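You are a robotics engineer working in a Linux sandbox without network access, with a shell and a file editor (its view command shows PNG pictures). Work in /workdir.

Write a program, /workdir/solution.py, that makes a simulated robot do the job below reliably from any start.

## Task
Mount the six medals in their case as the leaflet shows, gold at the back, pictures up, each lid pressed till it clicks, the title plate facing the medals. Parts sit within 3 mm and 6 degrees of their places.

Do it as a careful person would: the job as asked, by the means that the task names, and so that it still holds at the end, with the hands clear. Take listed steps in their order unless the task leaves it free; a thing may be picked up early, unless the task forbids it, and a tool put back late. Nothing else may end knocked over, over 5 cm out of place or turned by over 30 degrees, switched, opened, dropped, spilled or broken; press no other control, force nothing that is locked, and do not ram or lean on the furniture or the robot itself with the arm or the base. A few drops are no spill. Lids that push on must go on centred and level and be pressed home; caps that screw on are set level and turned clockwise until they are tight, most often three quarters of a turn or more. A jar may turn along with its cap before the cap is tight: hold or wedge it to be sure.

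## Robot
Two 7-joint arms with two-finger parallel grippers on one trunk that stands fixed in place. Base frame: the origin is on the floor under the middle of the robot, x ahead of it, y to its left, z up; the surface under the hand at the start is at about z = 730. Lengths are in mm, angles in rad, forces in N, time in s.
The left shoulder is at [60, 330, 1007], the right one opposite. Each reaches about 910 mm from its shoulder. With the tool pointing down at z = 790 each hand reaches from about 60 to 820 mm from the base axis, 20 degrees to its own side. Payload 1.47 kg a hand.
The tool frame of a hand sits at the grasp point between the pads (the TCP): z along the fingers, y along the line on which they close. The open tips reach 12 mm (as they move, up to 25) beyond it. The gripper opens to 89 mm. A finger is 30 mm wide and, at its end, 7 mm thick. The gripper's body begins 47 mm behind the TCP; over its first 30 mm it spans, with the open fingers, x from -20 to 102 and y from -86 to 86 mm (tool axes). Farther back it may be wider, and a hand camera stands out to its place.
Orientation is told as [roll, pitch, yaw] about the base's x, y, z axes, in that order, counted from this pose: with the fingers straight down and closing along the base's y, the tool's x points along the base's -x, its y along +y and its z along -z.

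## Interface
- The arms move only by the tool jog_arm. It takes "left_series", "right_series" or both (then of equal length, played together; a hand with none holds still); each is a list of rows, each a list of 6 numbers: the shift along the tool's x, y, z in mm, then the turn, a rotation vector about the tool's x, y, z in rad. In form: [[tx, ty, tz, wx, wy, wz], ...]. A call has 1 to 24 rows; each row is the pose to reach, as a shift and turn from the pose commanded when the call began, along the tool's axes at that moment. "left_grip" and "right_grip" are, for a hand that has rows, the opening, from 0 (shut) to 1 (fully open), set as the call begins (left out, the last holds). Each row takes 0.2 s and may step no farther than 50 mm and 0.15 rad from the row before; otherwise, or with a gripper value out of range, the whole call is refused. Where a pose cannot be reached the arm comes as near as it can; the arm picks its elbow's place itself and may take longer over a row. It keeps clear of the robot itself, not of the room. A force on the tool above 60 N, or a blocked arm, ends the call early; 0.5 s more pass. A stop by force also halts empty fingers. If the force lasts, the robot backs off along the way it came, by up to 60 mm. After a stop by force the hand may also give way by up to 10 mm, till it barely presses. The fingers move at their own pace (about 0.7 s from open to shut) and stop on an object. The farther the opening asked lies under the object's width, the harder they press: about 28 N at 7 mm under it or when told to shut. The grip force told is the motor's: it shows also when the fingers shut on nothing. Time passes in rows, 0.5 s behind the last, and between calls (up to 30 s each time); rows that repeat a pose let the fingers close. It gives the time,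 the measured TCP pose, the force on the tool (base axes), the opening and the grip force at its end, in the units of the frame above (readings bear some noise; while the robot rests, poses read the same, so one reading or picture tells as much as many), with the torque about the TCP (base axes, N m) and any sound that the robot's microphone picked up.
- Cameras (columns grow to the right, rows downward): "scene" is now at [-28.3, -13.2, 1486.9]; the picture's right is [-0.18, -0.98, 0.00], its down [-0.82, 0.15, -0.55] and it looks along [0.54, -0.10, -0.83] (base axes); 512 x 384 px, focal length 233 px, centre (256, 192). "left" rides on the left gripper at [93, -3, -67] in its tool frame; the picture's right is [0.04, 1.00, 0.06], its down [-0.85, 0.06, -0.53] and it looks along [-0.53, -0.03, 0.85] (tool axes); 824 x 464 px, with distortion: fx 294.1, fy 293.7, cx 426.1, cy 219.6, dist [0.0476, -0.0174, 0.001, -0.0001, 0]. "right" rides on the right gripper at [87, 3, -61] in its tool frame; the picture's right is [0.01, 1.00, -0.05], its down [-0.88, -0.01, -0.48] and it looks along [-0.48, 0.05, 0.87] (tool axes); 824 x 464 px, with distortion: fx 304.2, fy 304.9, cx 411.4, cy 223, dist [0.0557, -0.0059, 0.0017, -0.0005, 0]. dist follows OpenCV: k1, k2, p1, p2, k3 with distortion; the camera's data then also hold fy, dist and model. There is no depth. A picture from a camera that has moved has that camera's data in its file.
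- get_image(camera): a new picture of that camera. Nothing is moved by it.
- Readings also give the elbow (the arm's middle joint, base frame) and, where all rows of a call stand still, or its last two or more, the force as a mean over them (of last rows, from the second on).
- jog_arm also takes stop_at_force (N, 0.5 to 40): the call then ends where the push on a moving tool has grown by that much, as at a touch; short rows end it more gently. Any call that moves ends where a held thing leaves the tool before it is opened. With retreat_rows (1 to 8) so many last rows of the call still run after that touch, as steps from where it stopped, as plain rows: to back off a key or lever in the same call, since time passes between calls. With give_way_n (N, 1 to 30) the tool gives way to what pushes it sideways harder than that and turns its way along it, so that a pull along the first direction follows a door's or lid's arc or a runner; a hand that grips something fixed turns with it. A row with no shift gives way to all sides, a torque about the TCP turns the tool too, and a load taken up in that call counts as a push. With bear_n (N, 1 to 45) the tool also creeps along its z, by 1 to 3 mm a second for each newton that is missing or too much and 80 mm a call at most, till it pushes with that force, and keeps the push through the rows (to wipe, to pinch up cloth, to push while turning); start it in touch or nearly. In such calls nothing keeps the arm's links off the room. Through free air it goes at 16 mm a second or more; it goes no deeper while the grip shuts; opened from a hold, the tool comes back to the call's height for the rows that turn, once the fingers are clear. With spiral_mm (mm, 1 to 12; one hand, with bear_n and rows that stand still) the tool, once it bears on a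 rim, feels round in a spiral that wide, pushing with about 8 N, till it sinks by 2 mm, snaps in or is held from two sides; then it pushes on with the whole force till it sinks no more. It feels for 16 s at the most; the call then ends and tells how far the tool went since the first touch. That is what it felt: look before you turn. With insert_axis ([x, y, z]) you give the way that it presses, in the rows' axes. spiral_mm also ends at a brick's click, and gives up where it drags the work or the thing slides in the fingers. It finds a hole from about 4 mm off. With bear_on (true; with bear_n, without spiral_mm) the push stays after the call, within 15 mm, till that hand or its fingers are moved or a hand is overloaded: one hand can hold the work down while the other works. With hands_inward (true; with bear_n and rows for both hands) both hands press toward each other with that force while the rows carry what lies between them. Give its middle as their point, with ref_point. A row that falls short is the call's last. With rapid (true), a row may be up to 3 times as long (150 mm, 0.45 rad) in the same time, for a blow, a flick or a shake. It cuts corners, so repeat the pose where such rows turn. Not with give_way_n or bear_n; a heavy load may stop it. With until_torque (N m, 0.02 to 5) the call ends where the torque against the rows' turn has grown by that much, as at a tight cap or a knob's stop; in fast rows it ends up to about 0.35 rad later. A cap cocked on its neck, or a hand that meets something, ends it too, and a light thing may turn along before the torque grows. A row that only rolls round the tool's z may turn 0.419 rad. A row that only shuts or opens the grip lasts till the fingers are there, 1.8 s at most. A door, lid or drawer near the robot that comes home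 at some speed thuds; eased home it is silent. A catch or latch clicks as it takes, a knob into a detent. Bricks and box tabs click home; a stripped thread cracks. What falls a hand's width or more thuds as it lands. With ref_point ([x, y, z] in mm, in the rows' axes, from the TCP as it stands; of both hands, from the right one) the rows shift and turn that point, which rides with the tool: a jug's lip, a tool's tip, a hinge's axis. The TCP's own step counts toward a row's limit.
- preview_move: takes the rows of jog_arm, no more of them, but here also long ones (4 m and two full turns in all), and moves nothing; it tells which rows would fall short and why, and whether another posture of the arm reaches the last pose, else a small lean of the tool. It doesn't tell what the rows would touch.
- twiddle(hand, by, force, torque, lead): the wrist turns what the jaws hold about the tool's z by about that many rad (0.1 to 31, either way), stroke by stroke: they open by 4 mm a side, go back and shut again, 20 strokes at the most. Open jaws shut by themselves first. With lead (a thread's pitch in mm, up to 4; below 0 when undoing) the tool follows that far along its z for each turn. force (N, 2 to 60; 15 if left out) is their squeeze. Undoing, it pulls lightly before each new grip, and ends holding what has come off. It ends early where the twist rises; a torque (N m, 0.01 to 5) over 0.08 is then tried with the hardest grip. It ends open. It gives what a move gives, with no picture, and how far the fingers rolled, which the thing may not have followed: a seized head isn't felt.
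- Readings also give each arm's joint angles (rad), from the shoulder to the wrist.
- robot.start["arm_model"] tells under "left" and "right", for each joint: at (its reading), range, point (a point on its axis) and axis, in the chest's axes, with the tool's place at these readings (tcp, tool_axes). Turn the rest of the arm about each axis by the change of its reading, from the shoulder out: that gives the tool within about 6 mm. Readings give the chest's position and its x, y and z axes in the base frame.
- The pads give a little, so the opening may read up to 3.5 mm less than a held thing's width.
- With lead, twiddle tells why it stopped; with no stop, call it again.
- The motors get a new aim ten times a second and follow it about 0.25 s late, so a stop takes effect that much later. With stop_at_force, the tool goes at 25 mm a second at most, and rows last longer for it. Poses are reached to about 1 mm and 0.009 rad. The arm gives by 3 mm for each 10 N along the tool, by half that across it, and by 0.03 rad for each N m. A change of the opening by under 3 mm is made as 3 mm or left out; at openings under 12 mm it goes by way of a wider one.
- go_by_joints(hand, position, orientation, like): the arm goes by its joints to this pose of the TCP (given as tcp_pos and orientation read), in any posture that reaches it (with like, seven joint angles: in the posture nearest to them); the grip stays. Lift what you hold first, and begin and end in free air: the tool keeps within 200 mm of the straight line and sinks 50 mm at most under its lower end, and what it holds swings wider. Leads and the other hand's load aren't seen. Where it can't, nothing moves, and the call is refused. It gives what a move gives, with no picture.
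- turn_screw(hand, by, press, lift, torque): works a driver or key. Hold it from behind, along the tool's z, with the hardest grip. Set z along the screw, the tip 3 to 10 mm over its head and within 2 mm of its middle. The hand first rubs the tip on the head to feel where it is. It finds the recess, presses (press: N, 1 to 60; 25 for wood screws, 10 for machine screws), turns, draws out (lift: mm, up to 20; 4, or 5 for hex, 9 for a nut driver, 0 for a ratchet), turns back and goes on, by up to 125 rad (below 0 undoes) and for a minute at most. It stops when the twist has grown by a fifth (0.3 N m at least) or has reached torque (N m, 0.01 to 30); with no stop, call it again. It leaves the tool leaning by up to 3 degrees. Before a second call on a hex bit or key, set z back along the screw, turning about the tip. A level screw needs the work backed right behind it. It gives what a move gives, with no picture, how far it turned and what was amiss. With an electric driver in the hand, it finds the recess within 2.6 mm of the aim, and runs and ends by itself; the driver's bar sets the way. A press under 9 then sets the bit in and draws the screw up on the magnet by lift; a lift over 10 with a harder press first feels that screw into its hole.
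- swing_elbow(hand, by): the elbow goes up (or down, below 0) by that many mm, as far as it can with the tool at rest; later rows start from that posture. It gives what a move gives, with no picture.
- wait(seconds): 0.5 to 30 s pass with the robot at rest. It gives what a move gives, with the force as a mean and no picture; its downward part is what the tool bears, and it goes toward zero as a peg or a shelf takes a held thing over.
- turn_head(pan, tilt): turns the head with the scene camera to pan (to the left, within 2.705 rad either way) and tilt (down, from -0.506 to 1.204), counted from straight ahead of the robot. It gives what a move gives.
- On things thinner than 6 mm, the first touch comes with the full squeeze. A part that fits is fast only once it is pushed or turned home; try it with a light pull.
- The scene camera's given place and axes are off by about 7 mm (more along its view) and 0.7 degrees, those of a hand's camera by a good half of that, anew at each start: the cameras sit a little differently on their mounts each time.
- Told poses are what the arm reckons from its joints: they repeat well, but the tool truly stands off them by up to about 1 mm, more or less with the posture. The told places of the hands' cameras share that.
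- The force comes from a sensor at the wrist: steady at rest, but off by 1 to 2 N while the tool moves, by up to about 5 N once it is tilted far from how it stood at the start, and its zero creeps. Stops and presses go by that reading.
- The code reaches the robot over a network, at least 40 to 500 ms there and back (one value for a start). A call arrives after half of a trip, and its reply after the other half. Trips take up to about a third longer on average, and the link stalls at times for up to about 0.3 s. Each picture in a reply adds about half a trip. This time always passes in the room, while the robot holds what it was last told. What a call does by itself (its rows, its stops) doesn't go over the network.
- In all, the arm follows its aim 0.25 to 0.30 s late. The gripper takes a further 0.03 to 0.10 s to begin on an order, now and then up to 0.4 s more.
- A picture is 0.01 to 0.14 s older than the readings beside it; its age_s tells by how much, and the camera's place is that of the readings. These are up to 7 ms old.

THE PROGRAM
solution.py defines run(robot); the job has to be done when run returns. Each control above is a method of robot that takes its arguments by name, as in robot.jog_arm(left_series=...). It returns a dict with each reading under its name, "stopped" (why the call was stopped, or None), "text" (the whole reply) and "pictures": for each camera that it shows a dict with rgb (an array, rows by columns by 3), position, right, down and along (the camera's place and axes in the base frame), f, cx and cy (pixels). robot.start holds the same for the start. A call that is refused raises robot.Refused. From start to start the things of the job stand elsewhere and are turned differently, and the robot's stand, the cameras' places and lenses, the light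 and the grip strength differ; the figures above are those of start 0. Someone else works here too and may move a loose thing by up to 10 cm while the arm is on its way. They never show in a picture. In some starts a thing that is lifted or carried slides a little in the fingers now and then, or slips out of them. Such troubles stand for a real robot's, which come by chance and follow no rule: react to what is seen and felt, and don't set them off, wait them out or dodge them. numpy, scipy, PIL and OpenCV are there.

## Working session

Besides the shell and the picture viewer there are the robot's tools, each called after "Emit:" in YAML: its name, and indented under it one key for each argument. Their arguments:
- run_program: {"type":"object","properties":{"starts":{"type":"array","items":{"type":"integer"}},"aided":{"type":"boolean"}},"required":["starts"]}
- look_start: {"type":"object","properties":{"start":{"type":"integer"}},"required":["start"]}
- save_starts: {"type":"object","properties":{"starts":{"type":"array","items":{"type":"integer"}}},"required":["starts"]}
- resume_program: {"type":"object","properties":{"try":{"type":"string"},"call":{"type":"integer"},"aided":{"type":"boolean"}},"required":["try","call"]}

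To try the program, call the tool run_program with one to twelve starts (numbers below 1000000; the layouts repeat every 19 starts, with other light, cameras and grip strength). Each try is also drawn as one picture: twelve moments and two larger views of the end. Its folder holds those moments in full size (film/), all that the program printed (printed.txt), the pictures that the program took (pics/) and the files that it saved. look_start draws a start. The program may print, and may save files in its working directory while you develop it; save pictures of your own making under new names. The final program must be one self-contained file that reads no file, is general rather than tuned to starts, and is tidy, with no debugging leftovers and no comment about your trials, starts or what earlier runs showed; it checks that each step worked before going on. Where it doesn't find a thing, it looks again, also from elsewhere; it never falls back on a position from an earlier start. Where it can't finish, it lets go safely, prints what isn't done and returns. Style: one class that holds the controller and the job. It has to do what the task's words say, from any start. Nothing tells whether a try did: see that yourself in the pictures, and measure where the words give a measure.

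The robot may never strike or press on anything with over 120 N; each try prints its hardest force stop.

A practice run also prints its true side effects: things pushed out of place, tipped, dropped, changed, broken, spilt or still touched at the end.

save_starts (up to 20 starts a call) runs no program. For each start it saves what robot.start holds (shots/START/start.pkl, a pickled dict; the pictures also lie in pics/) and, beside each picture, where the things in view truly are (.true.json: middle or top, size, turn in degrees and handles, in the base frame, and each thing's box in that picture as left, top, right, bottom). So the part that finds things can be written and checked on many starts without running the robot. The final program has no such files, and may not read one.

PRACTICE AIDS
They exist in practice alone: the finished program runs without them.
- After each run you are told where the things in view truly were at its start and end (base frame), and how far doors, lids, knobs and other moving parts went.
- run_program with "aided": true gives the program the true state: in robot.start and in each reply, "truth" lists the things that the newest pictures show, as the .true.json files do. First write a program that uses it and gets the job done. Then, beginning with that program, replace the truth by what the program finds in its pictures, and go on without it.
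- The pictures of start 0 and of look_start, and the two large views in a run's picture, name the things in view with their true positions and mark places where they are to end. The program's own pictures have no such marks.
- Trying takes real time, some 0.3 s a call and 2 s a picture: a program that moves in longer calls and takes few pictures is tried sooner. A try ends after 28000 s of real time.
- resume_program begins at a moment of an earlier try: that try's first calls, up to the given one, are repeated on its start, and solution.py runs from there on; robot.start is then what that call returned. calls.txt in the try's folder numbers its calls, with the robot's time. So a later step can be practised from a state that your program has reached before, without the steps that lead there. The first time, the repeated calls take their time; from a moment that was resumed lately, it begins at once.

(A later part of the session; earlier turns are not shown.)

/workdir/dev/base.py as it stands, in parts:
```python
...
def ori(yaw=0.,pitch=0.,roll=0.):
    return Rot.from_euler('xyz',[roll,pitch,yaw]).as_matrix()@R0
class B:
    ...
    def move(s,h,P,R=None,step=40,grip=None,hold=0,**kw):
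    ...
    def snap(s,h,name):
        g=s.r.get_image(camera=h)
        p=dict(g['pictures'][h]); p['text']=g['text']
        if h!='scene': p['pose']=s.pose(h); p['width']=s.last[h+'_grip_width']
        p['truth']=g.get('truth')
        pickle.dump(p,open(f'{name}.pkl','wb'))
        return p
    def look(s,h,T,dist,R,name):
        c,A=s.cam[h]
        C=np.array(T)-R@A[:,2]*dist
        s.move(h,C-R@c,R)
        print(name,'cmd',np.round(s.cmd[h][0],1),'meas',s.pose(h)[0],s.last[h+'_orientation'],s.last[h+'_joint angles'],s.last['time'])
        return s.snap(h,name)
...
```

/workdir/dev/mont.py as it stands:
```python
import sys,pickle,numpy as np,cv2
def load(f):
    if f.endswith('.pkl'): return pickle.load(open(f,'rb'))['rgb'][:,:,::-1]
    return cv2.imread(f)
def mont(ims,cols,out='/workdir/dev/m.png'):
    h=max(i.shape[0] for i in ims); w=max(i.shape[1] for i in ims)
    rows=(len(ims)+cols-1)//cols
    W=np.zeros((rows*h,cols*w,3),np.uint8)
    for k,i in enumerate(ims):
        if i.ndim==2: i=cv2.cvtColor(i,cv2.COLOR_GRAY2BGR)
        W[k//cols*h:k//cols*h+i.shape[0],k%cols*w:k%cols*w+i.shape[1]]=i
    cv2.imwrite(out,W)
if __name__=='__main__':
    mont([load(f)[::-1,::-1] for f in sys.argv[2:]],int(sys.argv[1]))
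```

View /workdir/dev/m.png

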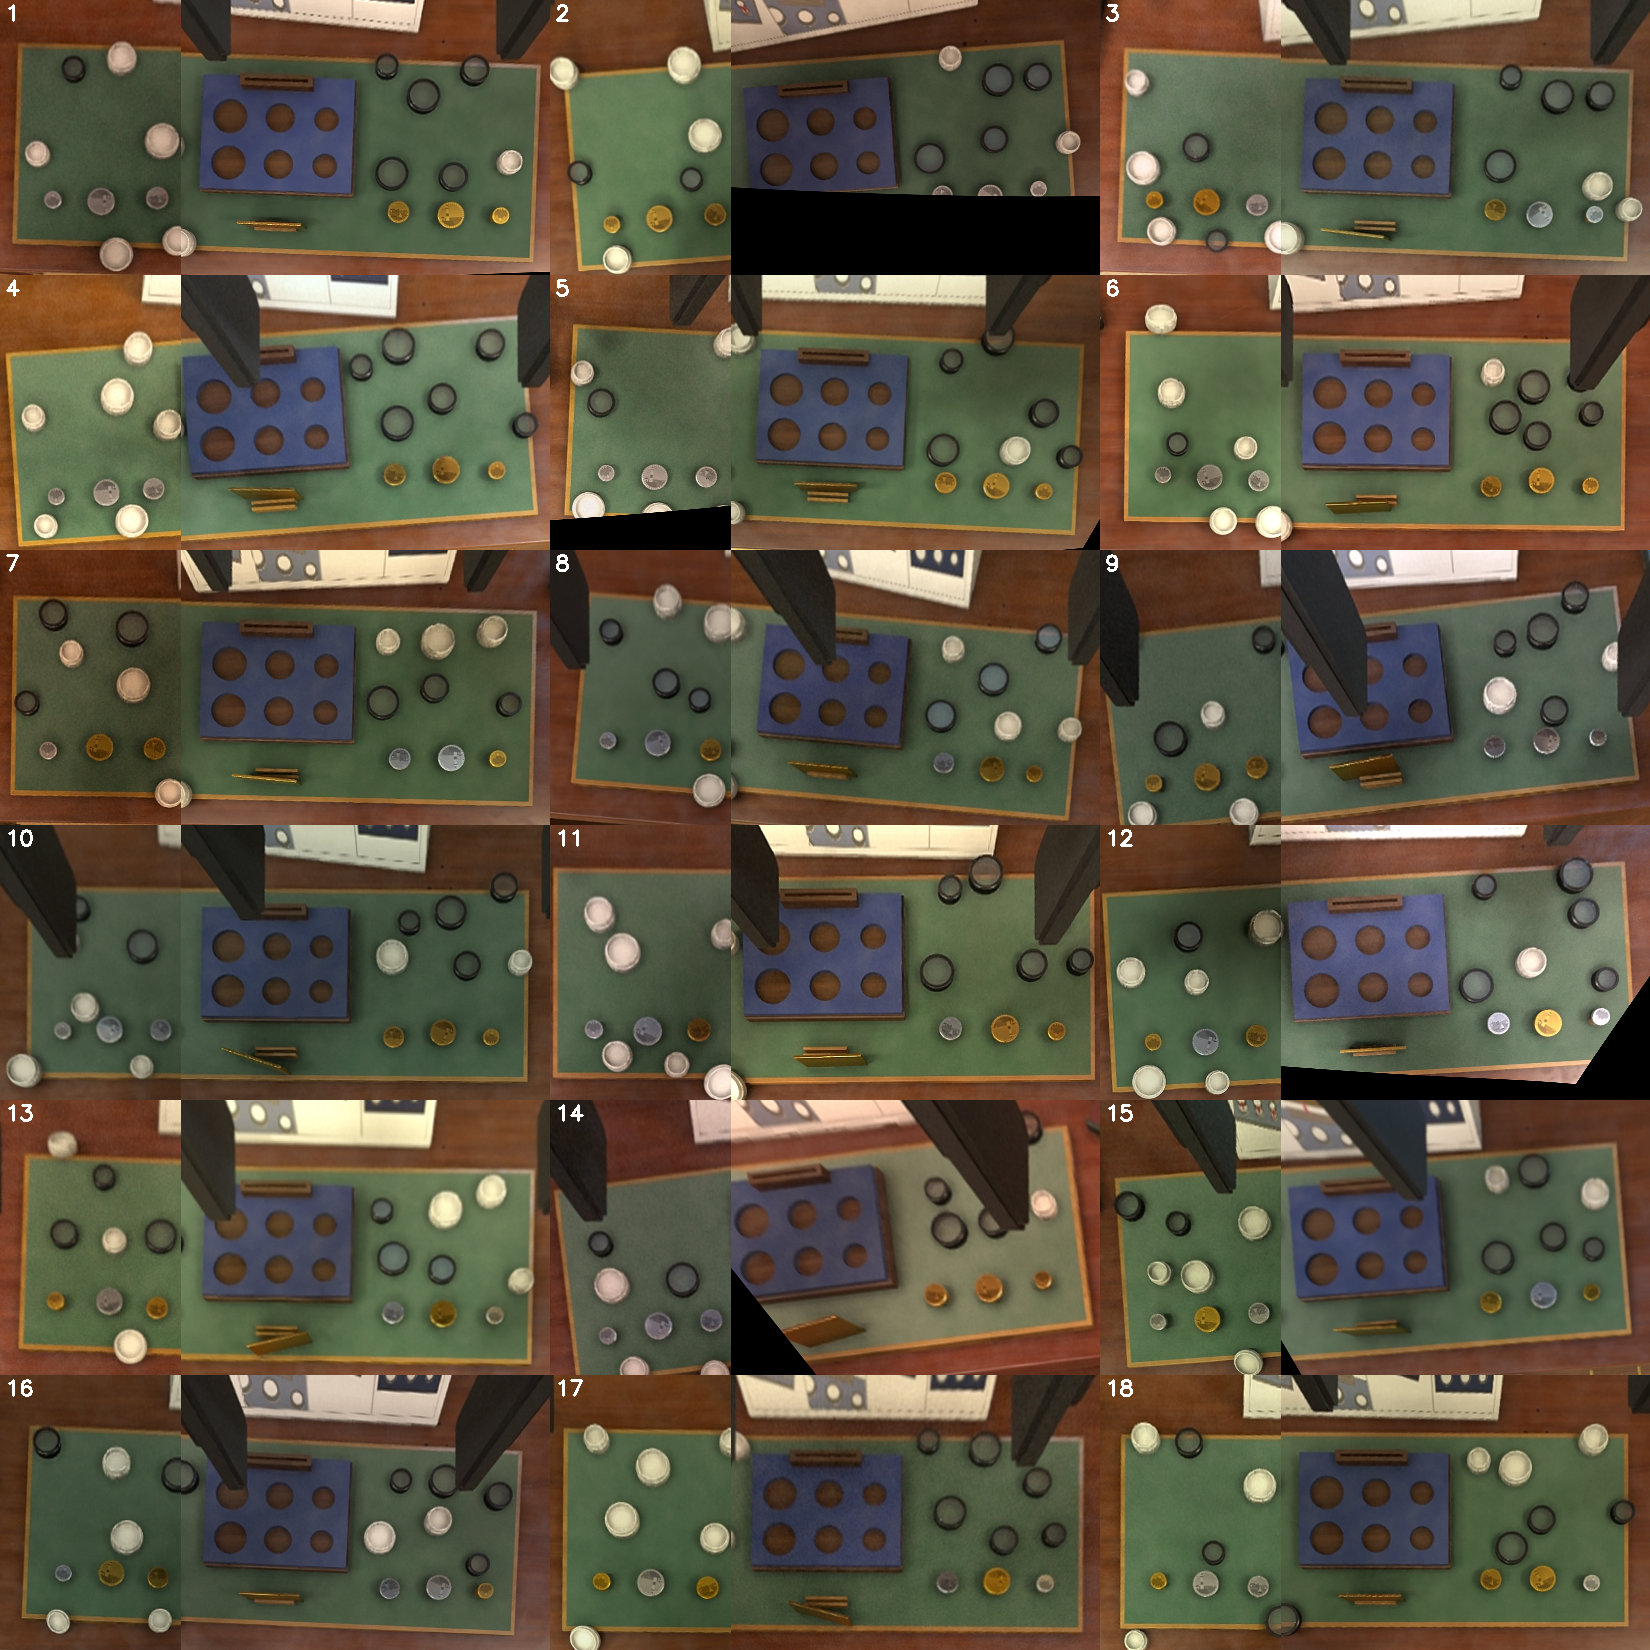

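```bash
cd /workdir && cat > dev/kin.py <<'E'
import numpy as np, pickle
from scipy.spatial.transform import Rotation as Rot
from base import ori
class Arm:
    def __init__(s,start,h):
        m=start['arm_model'][h]; c=np.array(start['chest position']); A=np.array(start['chest axes']).T
        s.q0=np.array(m['at']); s.lim=np.array(m['range']); s.pt=np.array(m['point'])@A.T+c
        s.ax=np.array(m['axis'])@A.T; s.ax/=np.linalg.norm(s.ax,axis=1)[:,None]
        s.tcp=A@m['tcp']+c; s.R=A@np.array(m['tool_axes']).T
    def fk(s,q):
        R=np.eye(3); t=np.zeros(3); P=[];W=[]
        Rs=Rot.from_rotvec(s.ax*(q-s.q0)[:,None]).as_matrix()
        for i in range(7):
            P.append(R@s.pt[i]+t); W.append(R@s.ax[i])
            t=t+R@(s.pt[i]-Rs[i]@s.pt[i]); R=R@Rs[i]
        return R@s.tcp+t,R@s.R,np.array(P),np.array(W)
    def ik(s,P,R,q=None):
        q=np.array(s.q0 if q is None else q)
        for i in range(150):
            p,r,pt,w=s.fk(q)
            e=np.r_[P-p,300*Rot.from_matrix(R@r.T).as_rotvec()]
            if np.linalg.norm(e)<.2: break
            J=np.r_[np.cross(w,p-pt).T,300*w.T]
            dq=J.T@np.linalg.solve(J@J.T+100*np.eye(6),e); dq*=min(1,.2/abs(dq).max())
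            q=np.clip(q+dq,s.lim[:,0],s.lim[:,1])
        return q,np.linalg.norm(e)
if __name__=='__main__':
    st=pickle.load(open('../shots/9/start.pkl','rb'))
    for h in('left','right'):
        a=Arm(st,h); print(a.q0,a.pt.round(),a.tcp, np.linalg.norm(a.pt[3]-a.pt[0]),np.linalg.norm(a.pt[4]-a.pt[3]))
    for s in range(19):
        d=pickle.load(open(f'../shots/{s}/start.pkl','rb')); print(s,d['chest position'],d['left_tcp_pos'],d['left_joint angles'],d['right_tcp_pos'],d['right_joint angles'],d['left_orientation'][2],d['right_orientation'][2])
        for h in('left','right'):
            p=d['pictures'][h]; R=ori(d[h+'_orientation'][2]); print('     ',(R.T@(p['position']-d[h+'_tcp_pos'])).round(),(R.T@p['along']).round(2),p['f'],p['dist'],end='')
        print()
E
cd dev; python3 kin.py
```

```text
[ 1.01212 -0.33249 -0.33214  2.03575 -0.10786  1.42175 -2.4281 ] [[  60.  330. 1007.]
 [  60.  330. 1007.]
 [   9.  411. 1284.]
 [  49.  380. 1300.]
 [ 319.  158. 1326.]
 [ 319.  158. 1326.]
 [ 377.  108. 1229.]] [ 376.57842  107.9753  1078.8    ] 297.714779792193 351.208050744964
[ 1.12399 -0.54664 -0.62762  2.11377 -0.30805  1.48842 -2.54678] [[  60. -330. 1007.]
 [  60. -330. 1007.]
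 [  -6. -467. 1257.]
 [  38. -448. 1279.]
 [ 339. -273. 1325.]
 [ 339. -273. 1325.]
 [ 402. -230. 1228.]] [ 401.44588 -229.31974 1078.3    ] 297.6566152060256 351.12578208959934
0 [-0.0, 0.1, 1007.1] [387.3, 56.4, 1050.2] [0.654, -0.178, 0.038, 1.993, 0.007, 1.326, -2.45] [384.8, -344.2, 1071.8] [1.283, -0.963, -0.794, 2.171, -0.634, 1.724, -2.496] 0.0 -0.002
      [ 92.  -4. -67.] [-0.53 -0.03  0.85] 294.1 [ 0.0476 -0.0174  0.001  -0.0001  0.    ]      [ 86.   3. -62.] [-0.48  0.05  0.87] 304.2 [ 0.0557 -0.0059  0.0017 -0.0005  0.    ]
1 [-0.1, 0.2, 1006.9] [398.2, 235.8, 1078.6] [1.213, -0.606, -0.682, 2.119, -0.368, 1.518, -2.498] [434.8, -158.0, 1051.4] [1.148, -0.288, -0.627, 2.033, -0.171, 1.346, -2.562] 0.0 0.0
      [ 88.  -1. -64.] [-0.45 -0.    0.89] 279.2 [ 0.0214 -0.0006  0.0001 -0.0011  0.    ]      [ 83.  -0. -62.] [-0.58 -0.03  0.81] 276.0 [ 0.0546 -0.0189 -0.0002  0.0007  0.    ]
2 [-0.0, 0.1, 1006.9] [377.5, 267.5, 1088.6] [0.956, -0.637, -0.529, 2.164, -0.305, 1.546, -2.618] [520.4, -70.0, 1036.6] [0.037, 0.195, 0.534, 1.63, -0.103, 1.344, -2.555] -0.002 0.002
      [ 88.  -3. -65.] [-0.48  0.03  0.88] 327.4 [-0.005   0.0004 -0.0002  0.      0.    ]      [ 86.   4. -66.] [-0.59  0.05  0.81] 292.9 [ 0.0114  0.0069 -0.0001  0.0006  0.    ]
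3 [-0.0, 0.2, 1007.0] [464.2, 264.0, 983.7] [1.576, -0.695, -1.152, 2.175, -0.641, 1.342, -2.442] [444.9, -128.5, 990.3] [0.841, -0.14, -0.34, 2.115, -0.051, 1.159, -2.618] 0.004 0.0
      [ 89.   2. -66.] [-0.5   0.04  0.87] 300.8 [ 0.0064 -0.0049 -0.0008  0.0008  0.    ]      [ 92.   4. -66.] [-0.53 -0.01  0.85] 260.5 [ 0.0518 -0.0076  0.0002 -0.0022  0.    ]
4 [0.0, -0.2, 1006.8] [448.4, 397.7, 1019.1] [-1.087, -0.417, 0.78, 2.169, 0.302, 1.29, 2.704] [455.7, -79.7, 1028.0] [0.459, -0.035, 0.103, 1.904, 0.003, 1.272, -2.581] 0.0 0.0
      [ 86.  -1. -63.] [-0.53  0.02  0.85] 292.8 [ 0.049  -0.0099 -0.0011  0.0014  0.    ]      [ 88.   2. -67.] [-0.53 -0.04  0.85] 317.7 [ 0.0585 -0.0272 -0.0013  0.0001  0.    ]
5 [0.1, -0.1, 1007.0] [499.6, 414.2, 996.7] [-1.08, -0.14, 0.848, 2.053, 0.113, 1.183, 2.862] [457.2, -73.0, 1002.2] [0.473, -0.01, 0.099, 1.951, 0.002, 1.199, -2.569] 0.002 0.0
      [ 84.  -2. -63.] [-0.57  0.05  0.82] 313.1 [ 0.0169  0.0025  0.0019 -0.0005  0.    ]      [ 93.   6. -65.] [-0.5  -0.03  0.86] 323.9 [ 0.0573 -0.0099  0.0009 -0.0006  0.    ]
6 [0.1, 0.0, 1007.0] [482.6, 320.4, 1030.9] [1.625, -0.855, -1.134, 2.004, -0.756, 1.583, -2.485] [382.1, -85.9, 1076.2] [0.733, -0.255, -0.073, 1.991, -0.019, 1.403, -2.475] -0.002 0.0
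      [ 89.   1. -67.] [-0.46 -0.07  0.88] 309.1 [-0.0096 -0.0035  0.0013  0.0003  0.    ]      [ 88.  -1. -66.] [-0.56  0.04  0.82] 290.4 [ 0.0458 -0.0122 -0.0011  0.0005  0.    ]
7 [0.1, 0.0, 1007.1] [434.1, 255.3, 1017.5] [1.264, -0.553, -0.869, 2.203, -0.424, 1.339, -2.562] [446.4, -122.2, 1018.7] [0.785, -0.136, -0.274, 2.035, -0.038, 1.237, -2.616] 0.0 0.0
      [ 92.  -1. -66.] [-0.5   0.01  0.87] 269.7 [-0.0137  0.0018 -0.0014 -0.0017  0.    ]      [ 94.  -4. -67.] [-0.56 -0.05  0.82] 278.5 [-0.0149  0.0121  0.0015 -0.0002  0.    ]
8 [0.2, -0.1, 1007.1] [453.0, 95.1, 1022.3] [0.532, -0.07, 0.005, 1.958, 0.0, 1.251, -2.604] [461.9, -296.4, 1035.7] [1.492, -0.714, -1.056, 2.068, -0.609, 1.494, -2.522] 0.0 0.0
      [ 95.   4. -67.] [-0.54 -0.01  0.84] 288.7 [ 0.0189 -0.0058 -0.0006  0.0001  0.    ]      [ 87.  -2. -64.] [-0.45 -0.06  0.89] 340.8 [-0.0115 -0.0105  0.0004 -0.0002  0.    ]
9 [0.1, -0.0, 1006.9] [376.5, 108.1, 1079.0] [1.012, -0.332, -0.332, 2.035, -0.108, 1.422, -2.428] [401.5, -229.2, 1078.4] [1.124, -0.546, -0.628, 2.114, -0.309, 1.489, -2.546] 0.0 0.0
      [ 86.   2. -63.] [-0.47 -0.03  0.88] 302.9 [ 0.0122 -0.0043  0.      0.0007  0.    ]      [ 89.  -4. -68.] [-0.5  -0.06  0.86] 297.4 [ 0.0516 -0.0077  0.0006  0.0006  0.    ]
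10 [0.1, -0.0, 1006.9] [424.4, 184.2, 1014.3] [1.272, -0.414, -0.764, 2.189, -0.295, 1.274, -2.501] [431.5, -167.5, 1069.2] [1.143, -0.318, -0.62, 2.005, -0.183, 1.401, -2.562] 0.0 -0.002
      [ 88.  -3. -66.] [-0.5   0.01  0.87] 270.4 [ 0.0049  0.0037 -0.0009  0.0002  0.    ]      [ 92.  -3. -68.] [-0.56  0.07  0.83] 338.1 [-0.0081 -0.0099 -0.0002  0.0002  0.    ]
11 [-0.0, 0.2, 1007.2] [470.4, 252.3, 996.6] [1.616, -0.653, -1.159, 2.121, -0.606, 1.361, -2.45] [435.3, -157.4, 1012.9] [1.161, -0.276, -0.654, 2.131, -0.178, 1.236, -2.559] 0.0 0.0
      [ 88.  -1. -66.] [-0.52  0.04  0.85] 274.4 [ 0.006   0.003  -0.0011  0.0002  0.    ]      [ 87.  -6. -65.] [-0.5   0.03  0.86] 291.5 [-0.0103  0.0086 -0.0005 -0.      0.    ]
12 [0.0, -0.2, 1007.0] [368.8, 472.8, 1084.9] [-1.011, -0.525, 0.429, 2.14, 0.211, 1.489, 2.491] [461.0, 39.7, 1031.6] [0.667, 0.23, 0.089, 1.571, -0.019, 1.34, -2.384] 0.002 0.0
      [ 91.   4. -63.] [-0.58  0.03  0.82] 313.6 [ 0.0161 -0.0072 -0.0023 -0.0013  0.    ]      [ 84.   5. -64.] [-0.53  0.02  0.85] 321.0 [ 0.0563 -0.0206 -0.0003 -0.0016  0.    ]
13 [0.1, 0.0, 1007.0] [381.4, 87.9, 1063.9] [0.801, -0.262, -0.136, 2.03, -0.035, 1.372, -2.464] [368.9, -278.0, 1087.0] [1.278, -0.833, -0.688, 2.168, -0.492, 1.669, -2.424] 0.0 0.005
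      [ 86.   0. -62.] [-0.51  0.06  0.86] 355.4 [-0.0012 -0.0148 -0.0003 -0.0001  0.    ]      [ 88.   5. -66.] [-0.45 -0.04  0.89] 293.7 [ 0.0461 -0.0173 -0.0001  0.0003  0.    ]
14 [0.0, -0.2, 1007.1] [441.5, 138.2, 1040.5] [0.829, -0.185, -0.332, 2.018, -0.063, 1.302, -2.621] [349.6, -606.7, 1092.1] [-0.642, -0.264, -0.103, 1.955, -0.026, 1.449, 2.403] 0.0 0.0
      [ 85.  -1. -66.] [-0.51  0.06  0.86] 262.3 [0.0199 0.0032 0.0011 0.0009 0.    ]      [ 94.   1. -66.] [-0.51  0.02  0.86] 300.8 [ 0.004   0.0031 -0.0011 -0.0007  0.    ]
15 [0.0, -0.0, 1006.9] [437.0, 153.2, 1008.3] [0.852, -0.218, -0.379, 2.135, -0.086, 1.211, -2.63] [406.5, -221.4, 1052.6] [1.129, -0.522, -0.648, 2.171, -0.309, 1.408, -2.541] 0.0 0.0
      [ 86.   5. -68.] [-0.57  0.04  0.82] 261.8 [ 0.0524  0.0023 -0.0002  0.0007  0.    ]      [ 84.  -5. -64.] [-0.46 -0.02  0.89] 302.0 [ 0.0279 -0.0149 -0.0007  0.0006  0.    ]
16 [0.1, 0.2, 1006.9] [432.7, 164.7, 1063.4] [0.901, -0.271, -0.419, 2.018, -0.112, 1.372, -2.625] [511.8, -208.1, 993.6] [1.88, -0.405, -1.436, 1.97, -0.424, 1.257, -2.546] 0.0 0.0
      [ 92.   1. -66.] [-0.57 -0.07  0.82] 325.8 [-0.0126 -0.0132  0.0005  0.0009  0.    ]      [ 86.   5. -67.] [-0.48  0.03  0.88] 287.3 [ 0.0127  0.0055  0.0012 -0.0024  0.    ]
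17 [-0.1, 0.1, 1007.1] [433.2, 162.9, 1050.7] [0.892, -0.262, -0.414, 2.049, -0.106, 1.335, -2.625] [362.1, -149.9, 1085.9] [1.07, -0.476, -0.407, 2.11, -0.183, 1.475, -2.419] 0.0 0.0
      [ 89.   1. -63.] [-0.56 -0.07  0.83] 296.0 [ 0.0147  0.0013 -0.0008 -0.0009  0.    ]      [ 91.  -4. -65.] [-0.56 -0.06  0.83] 297.3 [ 0.0468 -0.0038 -0.0003 -0.0017  0.    ]
18 [-0.1, 0.3, 1007.0] [416.0, 203.1, 1080.4] [0.658, -0.354, -0.258, 2.058, -0.091, 1.426, -2.714] [435.8, -156.7, 1061.7] [1.496, -0.391, -0.885, 1.995, -0.305, 1.408, -2.442] 0.0 0.0
      [ 86.  -2. -63.] [-0.45  0.07  0.89] 319.0 [ 0.005  -0.0026  0.0007 -0.0005  0.    ]      [ 89.   6. -64.] [-0.49  0.02  0.87] 323.9 [ 0.0448 -0.021  -0.0006 -0.001   0.    ]
```

```bash
cd /workdir && cat dev/base.py > solution.py; cat >> solution.py <<'E'
def run(robot):
    b=B(robot)
    h='left'
    b.move('right',[400,-330,950],ori())
    b.move(h,[450,60,900],ori(),grip=50)
    b.look('right',[450,60,900],190,ori(1.57,-0.95),'g0')
    b.move(h,[450,60,900],ori(-1.57),grip=50)
    b.snap('right','g1')
    b.look('right',[450,60,960],330,ori(1.57,-0.95),'g2')
    b.move(h,[450,60,900],ori(0),grip=10)
    b.snap('right','g3')
    b.move('right',[400,-330,950],ori())
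    for w in (0,15,27,35,42,53,70,89):
        b.move(h,[545,110,775],ori(),grip=w,hold=3); b.st(h,f'w{w}')
        b.snap(h,f'w{w}')
        b.move(h,[545,110,750],step=1.1,stop_at_force=3); b.st(h,' touch')
        if w==0: print(b.last['text'])
        b.last=robot.wait(seconds=0.5); b.st(h,' wait')
        if w in(0,42):
            for k in range(3):
                b.move(h,b.cmd[h][0]-[0,0,1],hold=3); b.st(h,'  deeper')
    for p in (0.3,-0.15,-0.3,-0.45,-0.6):
        b.move(h,[545,110,775],ori(0,p),grip=42,hold=3); b.st(h,f'p{p}')
        b.move(h,[545,110,750],step=1.1,stop_at_force=3); b.st(h,' touch')
        b.last=robot.wait(seconds=0.5); b.st(h,' wait')
    b.move(h,[545,110,830],ori(),grip=0)
    for name,xy in (('top',(500,-121)),('hole',(466,-84)),('top2',(500,-198))):
        b.move(h,[*xy,830]); b.move(h,[*xy,790],hold=2); b.st(h,name)
        b.move(h,[*xy,765],step=1.1,stop_at_force=3); b.st(h,' touch')
        b.last=robot.wait(seconds=0.5); b.st(h,' wait')
        b.snap(h,name)
        if name=='hole':
            b.move(h,b.cmd[h][0]+[0,0,1.5])
            b.move(h,b.cmd[h][0]+[-35,0,0],step=1.5,stop_at_force=12); b.st(h,' drag')
            b.snap(h,'drag')
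            b.move(h,b.cmd[h][0]+[5,0,0])
        b.move(h,[*xy,830])
    b.move(h,[450,200,900],ori(),grip=89)
    for x in range(740,800,10):
        P0,Rc=b.cmd[h]
        print(x,robot.preview_move(left_series=[[*map(float,Rc.T@(np.array([x,330,770])-P0)),0,0,0]])['text'])
E
```

```text
(no output)
```

Emit:
run_program:
  starts: [0]
  aided: true

```text
start 0: the program ran to its end; ended at 146 s after 94 calls; force stops 0; side effects: none; picture: runs/004_start0/film.png
truly, at the start (base frame, mm): large capsule middle [467.0, -360.0, 748.0], turned 175.0 degrees; large gold medal middle [406.0, 135.0, 753.0], turned -58.0 degrees; large capsule middle [590.0, 24.0, 748.0], turned 124.0 degrees; large silver medal middle [373.0, -416.0, 753.0], turned -72.0 degrees; medium capsule middle [610.0, -523.0, 748.0], turned -28.0 degrees; medium gold medal middle [380.0, -339.0, 753.0], turned 81.0 degrees; medium capsule middle [475.0, -438.0, 748.0], turned 34.0 degrees; medium silver medal middle [402.0, 54.0, 753.0], turned -79.0 degrees; small capsule middle [608.0, 236.0, 748.0], turned -68.0 degrees; small gold medal middle [372.0, -501.0, 753.0], turned 63.0 degrees; small capsule middle [457.0, -511.0, 748.0], turned 78.0 degrees; small silver medal middle [409.0, 215.0, 753.0], turned 74.0 degrees; title plate middle [337.0, -153.0, 759.0], turned 69.0 degrees; large capsule lid middle [557.0, -447.0, 746.0], turned -101.0 degrees; large capsule lid middle [473.0, 170.0, 746.0], turned -120.0 degrees; medium capsule lid middle [639.0, 182.0, 746.0], turned 161.0 degrees
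truly, at the end (base frame, mm): large capsule middle [467.0, -360.0, 748.0], turned 175.0 degrees; large gold medal middle [406.0, 135.0, 753.0], turned -58.0 degrees; large capsule middle [590.0, 24.0, 748.0], turned 124.0 degrees; large silver medal middle [373.0, -416.0, 753.0], turned -72.0 degrees; medium capsule middle [610.0, -523.0, 748.0], turned -28.0 degrees; medium gold medal middle [380.0, -339.0, 753.0], turned 81.0 degrees; medium capsule middle [475.0, -438.0, 748.0], turned 34.0 degrees; medium silver medal middle [402.0, 54.0, 753.0], turned -79.0 degrees; small gold medal middle [372.0, -501.0, 753.0], turned 63.0 degrees; small capsule middle [457.0, -511.0, 748.0], turned 78.0 degrees; small silver medal middle [409.0, 215.0, 753.0], turned 74.0 degrees; title plate middle [337.0, -153.0, 759.0], turned 69.0 degrees; large capsule lid middle [557.0, -447.0, 746.0], turned -101.0 degrees; large capsule lid middle [473.0, 170.0, 746.0], turned -120.0 degrees; medium capsule lid middle [518.0, 237.0, 746.0], turned -11.0 degrees; small capsule lid middle [554.0, -338.0, 746.0], turned -111.0 degrees
0.4  784.3] pos [499.7, -120.4, 784.3] [0.002, -0.004, -0.002] F [-0.3, 0.3, -0.2] T [-0.04, -0.04, 0.01] w 0.0 18.7 stopped in row 8 (left hand): the force on the tool changed by as much as was asked; the commanded pose now lies on the row's line, as far along as the tool got None
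 wait t 116.1 cmd [ 499.7 -120.4  784.3] pos [499.7, -120.4, 784.3] [0.002, -0.004, -0.002] F [-0.1, 0.2, -0.2] T [-0.03, -0.01, 0.01] w 0.0 19.3 None None
hole t 120.0 cmd [466. -84. 790.] pos [466.1, -83.8, 790.1] [0.002, -0.006, -0.002] F [-0.3, 0.3, -0.2] T [-0.04, -0.03, 0.0] w 0.0 17.6 None None
stopped stopped in row 13 (left hand): the force on the tool changed by as much as was asked; the commanded pose now lies on the row's line, as far along as the tool got
 touch t 123.3 cmd [466.  -83.9 779.7] pos [466.0, -83.9, 779.7] [0.002, -0.004, -0.002] F [-0.4, 1.0, 1.4] T [-0.05, 0.0, 0.0] w 0.0 18.5 stopped in row 13 (left hand): the force on the tool changed by as much as was asked; the commanded pose now lies on the row's line, as far along as the tool got None
 wait t 124.5 cmd [466.  -83.9 779.7] pos [466.1, -83.9, 779.7] [0.002, -0.006, -0.002] F [-0.4, 0.3, 0.1] T [-0.02, -0.04, 0.0] w 0.0 17.6 None None
 drag t 131.3 cmd [431.  -83.9 781.2] pos [432.3, -84.2, 781.9] [-0.002, -0.009, 0.002] F [2.8, 0.1, 0.5] T [-0.05, 0.12, 0.01] w 0.0 17.6 None None
top2 t 136.3 cmd [ 500. -198.  790.] pos [499.7, -197.8, 790.1] [0.002, -0.004, -0.002] F [-0.5, 0.4, -0.2] T [-0.06, -0.08, 0.0] w 0.0 17.8 None None
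stopped stopped in row 9 (left hand): the force on the tool changed by as much as was asked; the commanded pose now lies on the row's line, as far along as the tool got
 touch t 138.7 cmd [ 499.9 -198.2  784.1] pos [499.9, -198.2, 784.1] [0.002, -0.004, -0.002] F [-0.3, 0.2, 0.2] T [-0.03, -0.03, 0.0] w 0.0 17.9 stopped in row 9 (left hand): the force on the tool changed by as much as was asked; the commanded pose now lies on the row's line, as far along as the tool got None
 wait t 140.1 cmd [ 499.9 -198.2  784.1] pos [499.9, -198.3, 784.1] [0.002, -0.004, -0.002] F [-0.3, 0.3, 0.1] T [-0.06, -0.04, 0.01] w 0.0 18.1 None None
740 every row is in reach
750 every row is in reach
760 every row is in reach
770 every row is in reach
780 every row is in reach
790 left hand would fall short: row 1 (row 1: the arm is stretched; short by 7.0 mm and 0.0 rad; no clear posture reaches the last pose from here; it does with the tool turned by [0.0, -0.262, 0.0] rad about the base axes)
```

```bash
cd /workdir/runs/004_start0; grep -v "^stopped" printed.txt | sed 's/stopped in row.*got//' | cut -c1-200 | head -90; python3 ../../dev/mont.py 2 g0.pkl g1.pkl g2.pkl g3.pkl hole.pkl drag.pkl
```

```text
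g0 cmd [462.  -27.6 955.8] meas [446.6 -95.9 955.2] [0.189, -0.742, 1.086] [1.998, -2.021, -1.197, 2.452, -1.497, 1.391, -3.063] 7.8
g2 cmd [ 468.7 -166.5 1031.8] meas [ 441.5 -117.3  975.3] [0.192, -0.735, 1.072] [1.976, -2.019, -1.119, 2.457, -1.428, 1.447, -3.06] 14.1
w0 t 23.5 cmd [545. 110. 775.] pos [534.8, 125.1, 774.7] [0.0, -0.002, 0.166] F [-0.1, -0.1, -0.3] T [0.01, -0.02, 0.01] w 0.0 23.0 None None
 touch t 26.5 cmd [535.2 125.  767.1] pos [535.2, 125.0, 767.1] [0.002, 0.0, 0.166] F [-0.4, 0.2, 0.1] T [-0.01, -0.04, 0.0] w 0.0 22.9  None
time: 26.5
left_tcp_pos: [535.2, 125.0, 767.1]
left_orientation: [0.002, 0.0, 0.166]
left_force: [-0.4, 0.2, 0.1]
left_torque: [-0.01, -0.04, 0.0]
left_grip_width: 0.0
left_gripper_force: 22.9
left_joint angles: [-0.728, 1.702, 1.669, 1.939, -1.66, 1.709, -1.777]
left_elbow: [312.1, 485.1, 973.8]
right_tcp_pos: [307.7, -255.1, 939.4]
right_orientation: [-0.209, 0.143, -0.365]
right_force: [0.1, 0.9, -0.2]
right_torque: [-0.14, 0.02, 0.02]
right_grip_width: 88.8
right_gripper_force: 0.1
right_joint angles: [1.7, -1.152, -1.004, 2.482, -0.749, 1.768, -1.623]
right_elbow: [137.2, -578.1, 1151.9]
left joints allow a turn about the tool's z of: [1.222, -4.887]
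chest position: [-0.0, 0.1, 1007.1]
chest axes: [[1.0, 0.0, 0.0], [0.0, 1.0, 0.0], [0.0, 0.0, 1.0]]
head pan, tilt: [-0.176, 0.988]
 wait t 27.7 cmd [535.2 125.  767.1] pos [535.2, 125.0, 767.1] [0.0, -0.002, 0.166] F [-0.3, 0.0, -0.3] T [0.02, -0.04, 0.0] w 0.0 22.6 None None
  deeper t 29.3 cmd [535.2 125.  766.1] pos [535.2, 125.0, 767.1] [0.0, 0.0, 0.166] F [-0.5, 0.4, 2.1] T [-0.01, -0.01, 0.0] w 0.0 23.1 None None
  deeper t 30.8 cmd [535.2 125.  765.1] pos [535.2, 125.0, 767.1] [0.0, 0.0, 0.166] F [-1.1, 0.7, 4.0] T [0.02, 0.01, 0.0] w 0.0 21.7 None None
  deeper t 32.4 cmd [535.2 125.  764.1] pos [535.3, 125.0, 767.1] [0.0, 0.0, 0.166] F [-1.9, 1.2, 5.8] T [0.03, 0.02, 0.01] w 0.0 22.2 None None
w15 t 34.1 cmd [545. 110. 775.] pos [544.5, 110.3, 774.6] [-0.002, 0.002, 0.0] F [-0.4, 0.1, -0.4] T [-0.01, -0.07, 0.0] w 14.8 0.1 None None
 touch t 37.1 cmd [544.6 110.5 767.9] pos [544.6, 110.5, 767.9] [0.0, 0.002, 0.0] F [-0.2, 0.0, 0.5] T [-0.01, -0.06, 0.01] w 14.8 0.1  None
 wait t 38.3 cmd [544.6 110.5 767.9] pos [544.6, 110.5, 767.9] [-0.002, 0.002, 0.0] F [-0.4, -0.1, 0.0] T [0.02, -0.05, 0.01] w 14.8 0.1 None None
w27 t 39.8 cmd [545. 110. 775.] pos [545.3, 109.2, 775.2] [-0.002, 0.002, 0.0] F [-0.1, 0.2, -0.5] T [-0.03, 0.0, 0.01] w 26.6 0.1 None None
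 touch t 42.5 cmd [545.2 109.2 767.7] pos [545.2, 109.2, 767.7] [0.0, 0.002, 0.0] F [-0.2, 0.1, 0.2] T [-0.02, -0.07, 0.0] w 26.6 0.1  None
 wait t 43.7 cmd [545.2 109.2 767.7] pos [545.2, 109.2, 767.7] [-0.002, 0.002, 0.0] F [-0.3, 0.0, -0.1] T [-0.01, -0.05, 0.01] w 26.6 0.1 None None
w35 t 45.3 cmd [545. 110. 775.] pos [545.3, 110.5, 775.2] [-0.002, -0.005, 0.0] F [0.0, 0.0, -0.4] T [-0.01, -0.01, 0.01] w 34.8 0.1 None None
 touch t 48.3 cmd [545.3 110.  767.3] pos [545.3, 110.0, 767.3] [-0.002, -0.005, 0.0] F [-0.3, -0.1, 0.1] T [0.01, -0.02, 0.01] w 34.8 0.0  None
 wait t 49.5 cmd [545.3 110.  767.3] pos [545.3, 110.0, 767.3] [-0.002, -0.005, 0.0] F [-0.4, 0.0, -0.1] T [0.0, -0.03, 0.02] w 34.8 0.0 None None
w42 t 51.0 cmd [545. 110. 775.] pos [544.9, 110.2, 775.1] [0.0, 0.004, 0.0] F [-0.2, 0.0, -0.3] T [-0.01, -0.03, 0.01] w 42.2 0.0 None None
 touch t 54.0 cmd [544.6 109.8 766.6] pos [544.6, 109.8, 766.6] [0.0, 0.004, 0.0] F [-0.5, 0.0, 0.2] T [0.0, -0.07, 0.0] w 42.2 0.1  None
 wait t 55.2 cmd [544.6 109.8 766.6] pos [544.5, 109.7, 766.6] [0.0, 0.004, 0.0] F [-0.2, 0.1, -0.1] T [0.0, -0.03, 0.0] w 42.2 0.1 None None
  deeper t 56.8 cmd [544.6 109.8 765.6] pos [544.5, 109.7, 766.6] [-0.002, 0.002, 0.0] F [-0.5, 0.1, 2.3] T [-0.02, -0.06, -0.01] w 42.2 0.1 None None
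  deeper t 58.3 cmd [544.6 109.8 764.6] pos [544.5, 109.8, 766.6] [-0.002, 0.0, 0.0] F [-1.0, -1.0, 3.8] T [0.02, -0.07, 0.03] w 42.2 0.1 None None
  deeper t 59.9 cmd [544.6 109.8 763.6] pos [544.5, 109.6, 766.5] [0.0, 0.0, 0.0] F [-1.9, 1.0, 5.6] T [0.0, -0.1, 0.02] w 42.2 0.3 None None
w53 t 61.4 cmd [545. 110. 775.] pos [545.3, 110.2, 775.2] [0.0, 0.0, 0.0] F [-0.3, 0.1, -0.3] T [-0.02, -0.04, 0.01] w 53.3 0.1 None None
 touch t 64.8 cmd [545.3 110.3 765.1] pos [545.3, 110.3, 765.1] [0.0, 0.0, 0.0] F [-0.3, 0.0, -0.1] T [-0.04, -0.06, 0.0] w 53.3 0.2  None
 wait t 66.0 cmd [545.3 110.3 765.1] pos [545.3, 110.3, 765.1] [0.0, 0.0, 0.0] F [-0.4, 0.2, -0.3] T [-0.03, -0.06, 0.0] w 53.3 0.1 None None
w70 t 67.5 cmd [545. 110. 775.] pos [545.0, 110.4, 774.7] [0.0, 0.0, 0.0] F [-0.1, 0.1, -0.3] T [-0.01, -0.01, 0.01] w 69.9 0.0 None None
 touch t 71.5 cmd [544.9 109.8 761.2] pos [544.9, 109.8, 761.2] [0.0, 0.0, 0.0] F [-0.4, 0.0, -0.2] T [-0.05, -0.05, 0.0] w 69.9 0.8  None
 wait t 72.7 cmd [544.9 109.8 761.2] pos [544.9, 109.8, 761.2] [-0.002, 0.0, 0.0] F [-0.4, 0.0, -0.3] T [-0.02, -0.06, 0.01] w 69.9 0.0 None None
w89 t 74.3 cmd [545. 110. 775.] pos [545.0, 110.8, 774.8] [-0.002, 0.0, 0.0] F [-0.1, 0.0, -0.4] T [0.0, -0.02, 0.01] w 88.8 0.0 None None
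 touch t 79.5 cmd [545.2 110.6 755. ] pos [545.2, 110.6, 755.0] [-0.002, 0.0, 0.0] F [-0.2, 0.0, 0.0] T [0.02, -0.05, 0.0] w 88.8 0.2  None
 wait t 80.7 cmd [545.2 110.6 755. ] pos [545.2, 110.6, 755.0] [-0.002, 0.0, 0.0] F [-0.5, 0.1, -0.4] T [-0.02, -0.06, 0.01] w 88.8 0.1 None None
p0.3 t 82.6 cmd [545. 110. 775.] pos [544.4, 110.1, 775.0] [-0.002, 0.297, -0.002] F [-0.2, 0.1, -0.7] T [0.0, 0.01, 0.01] w 42.2 0.0 None None
 touch t 84.9 cmd [544.7 109.7 769.9] pos [544.7, 109.7, 769.9] [-0.002, 0.297, 0.0] F [-0.5, -0.2, 0.1] T [0.02, -0.03, 0.01] w 42.2 0.0  None
 wait t 86.1 cmd [544.7 109.7 769.9] pos [544.7, 109.7, 769.9] [-0.002, 0.297, -0.002] F [-0.2, 0.0, 0.0] T [0.01, -0.02, 0.02] w 42.2 0.1 None None
p-0.15 t 88.2 cmd [545. 110. 775.] pos [544.6, 109.9, 775.0] [0.002, -0.148, -0.002] F [-0.3, 0.2, -0.3] T [-0.03, -0.05, 0.01] w 42.2 0.1 None None
 touch t 90.7 cmd [545.3 109.7 768.3] pos [545.3, 109.7, 768.3] [0.002, -0.148, -0.002] F [-0.2, -0.3, 0.0] T [-0.01, -0.03, 0.02] w 42.5 0.0  None
 wait t 91.9 cmd [545.3 109.7 768.3] pos [545.3, 109.9, 768.3] [0.002, -0.148, -0.002] F [-0.3, -0.2, 0.0] T [0.01, -0.03, 0.02] w 42.5 0.4 None None
p-0.3 t 93.7 cmd [545. 110. 775.] pos [544.3, 110.5, 775.6] [-0.002, -0.297, -0.002] F [-0.1, 0.3, -0.2] T [-0.04, -0.01, -0.01] w 42.2 0.0 None None
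 touch t 96.0 cmd [544.7 110.4 770.2] pos [544.7, 110.4, 770.2] [-0.002, -0.297, -0.002] F [-0.4, 0.1, 0.2] T [-0.02, -0.02, 0.01] w 42.2 0.1  None
 wait t 97.2 cmd [544.7 110.4 770.2] pos [544.8, 110.4, 770.2] [-0.002, -0.297, -0.002] F [-0.3, 0.2, -0.2] T [-0.03, -0.03, 0.0] w 42.2 0.0 None None
p-0.45 t 98.9 cmd [545. 110. 775.] pos [545.2, 109.5, 775.1] [0.005, -0.45, 0.001] F [-0.3, 0.2, -0.2] T [-0.02, -0.04, 0.0] w 42.2 0.1 None None
 touch t 100.9 cmd [544.9 109.9 771. ] pos [544.9, 109.9, 771.0] [0.004, -0.45, 0.001] F [-0.3, 0.7, 0.5] T [-0.02, -0.01, 0.0] w 42.2 0.1  None
 wait t 102.1 cmd [544.9 109.9 771. ] pos [545.0, 109.8, 771.0] [0.005, -0.45, 0.001] F [-0.4, 0.3, 0.1] T [-0.02, -0.02, -0.01] w 42.2 0.1 None None
p-0.6 t 103.8 cmd [545. 110. 775.] pos [545.2, 109.9, 775.6] [-0.002, -0.602, 0.005] F [-0.2, 0.3, -0.3] T [-0.02, -0.04, -0.01] w 42.5 0.0 None None
 touch t 105.9 cmd [545.2 109.6 771.2] pos [545.2, 109.6, 771.2] [-0.002, -0.601, 0.005] F [-0.4, 0.2, 0.4] T [-0.02, -0.01, -0.01] w 42.5 0.1  None
 wait t 107.1 cmd [545.2 109.6 771.2] pos [545.2, 109.8, 771.2] [-0.002, -0.601, 0.005] F [-0.1, 0.1, 0.4] T [-0.01, 0.03, 0.0] w 42.5 0.0 None None
top t 112.5 cmd [ 500. -121.  790.] pos [499.5, -120.2, 789.7] [0.002, -0.004, -0.002] F [-0.4, 0.3, -0.3] T [-0.04, -0.06, 0.01] w 0.0 17.8 None None
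 touch t 114.9 cmd [ 499.7 -120.4  784.3] pos [499.7, -120.4, 784.3] [0.002, -0.004, -0.002] F [-0.3, 0.3, -0.2] T [-0.04, -0.04, 0.01] w 0.0 18.7  None
 wait t 116.1 cmd [ 499.7 -120.4  784.3] pos [499.7, -120.4, 784.3] [0.002, -0.004, -0.002] F [-0.1, 0.2, -0.2] T [-0.03, -0.01, 0.01] w 0.0 19.3 None None
hole t 120.0 cmd [466. -84. 790.] pos [466.1, -83.8, 790.1] [0.002, -0.006, -0.002] F [-0.3, 0.3, -0.2] T [-0.04, -0.03, 0.0] w 0.0 17.6 None None
 touch t 123.3 cmd [466.  -83.9 779.7] pos [466.0, -83.9, 779.7] [0.002, -0.004, -0.002] F [-0.4, 1.0, 1.4] T [-0.05, 0.0, 0.0] w 0.0 18.5  None
 wait t 124.5 cmd [466.  -83.9 779.7] pos [466.1, -83.9, 779.7] [0.002, -0.006, -0.002] F [-0.4, 0.3, 0.1] T [-0.02, -0.04, 0.0] w 0.0 17.6 None None
 drag t 131.3 cmd [431.  -83.9 781.2] pos [432.3, -84.2, 781.9] [-0.002, -0.009, 0.002] F [2.8, 0.1, 0.5] T [-0.05, 0.12, 0.01] w 0.0 17.6 None None
top2 t 136.3 cmd [ 500. -198.  790.] pos [499.7, -197.8, 790.1] [0.002, -0.004, -0.002] F [-0.5, 0.4, -0.2] T [-0.06, -0.08, 0.0] w 0.0 17.8 None None
 touch t 138.7 cmd [ 499.9 -198.2  784.1] pos [499.9, -198.2, 784.1] [0.002, -0.004, -0.002] F [-0.3, 0.2, 0.2] T [-0.03, -0.03, 0.0] w 0.0 17.9  None
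 wait t 140.1 cmd [ 499.9 -198.2  784.1] pos [499.9, -198.3, 784.1] [0.002, -0.004, -0.002] F [-0.3, 0.3, 0.1] T [-0.06, -0.04, 0.01] w 0.0 18.1 None None
740 every row is in reach
750 every row is in reach
760 every row is in reach
770 every row is in reach
780 every row is in reach
790 left hand would fall short: row 1 (row 1: the arm is stretched; short by 7.0 mm and 0.0 rad; no clear posture reaches the last pose from here; it does with the tool turned by [0.0, -0.262, 0.0] ra
```

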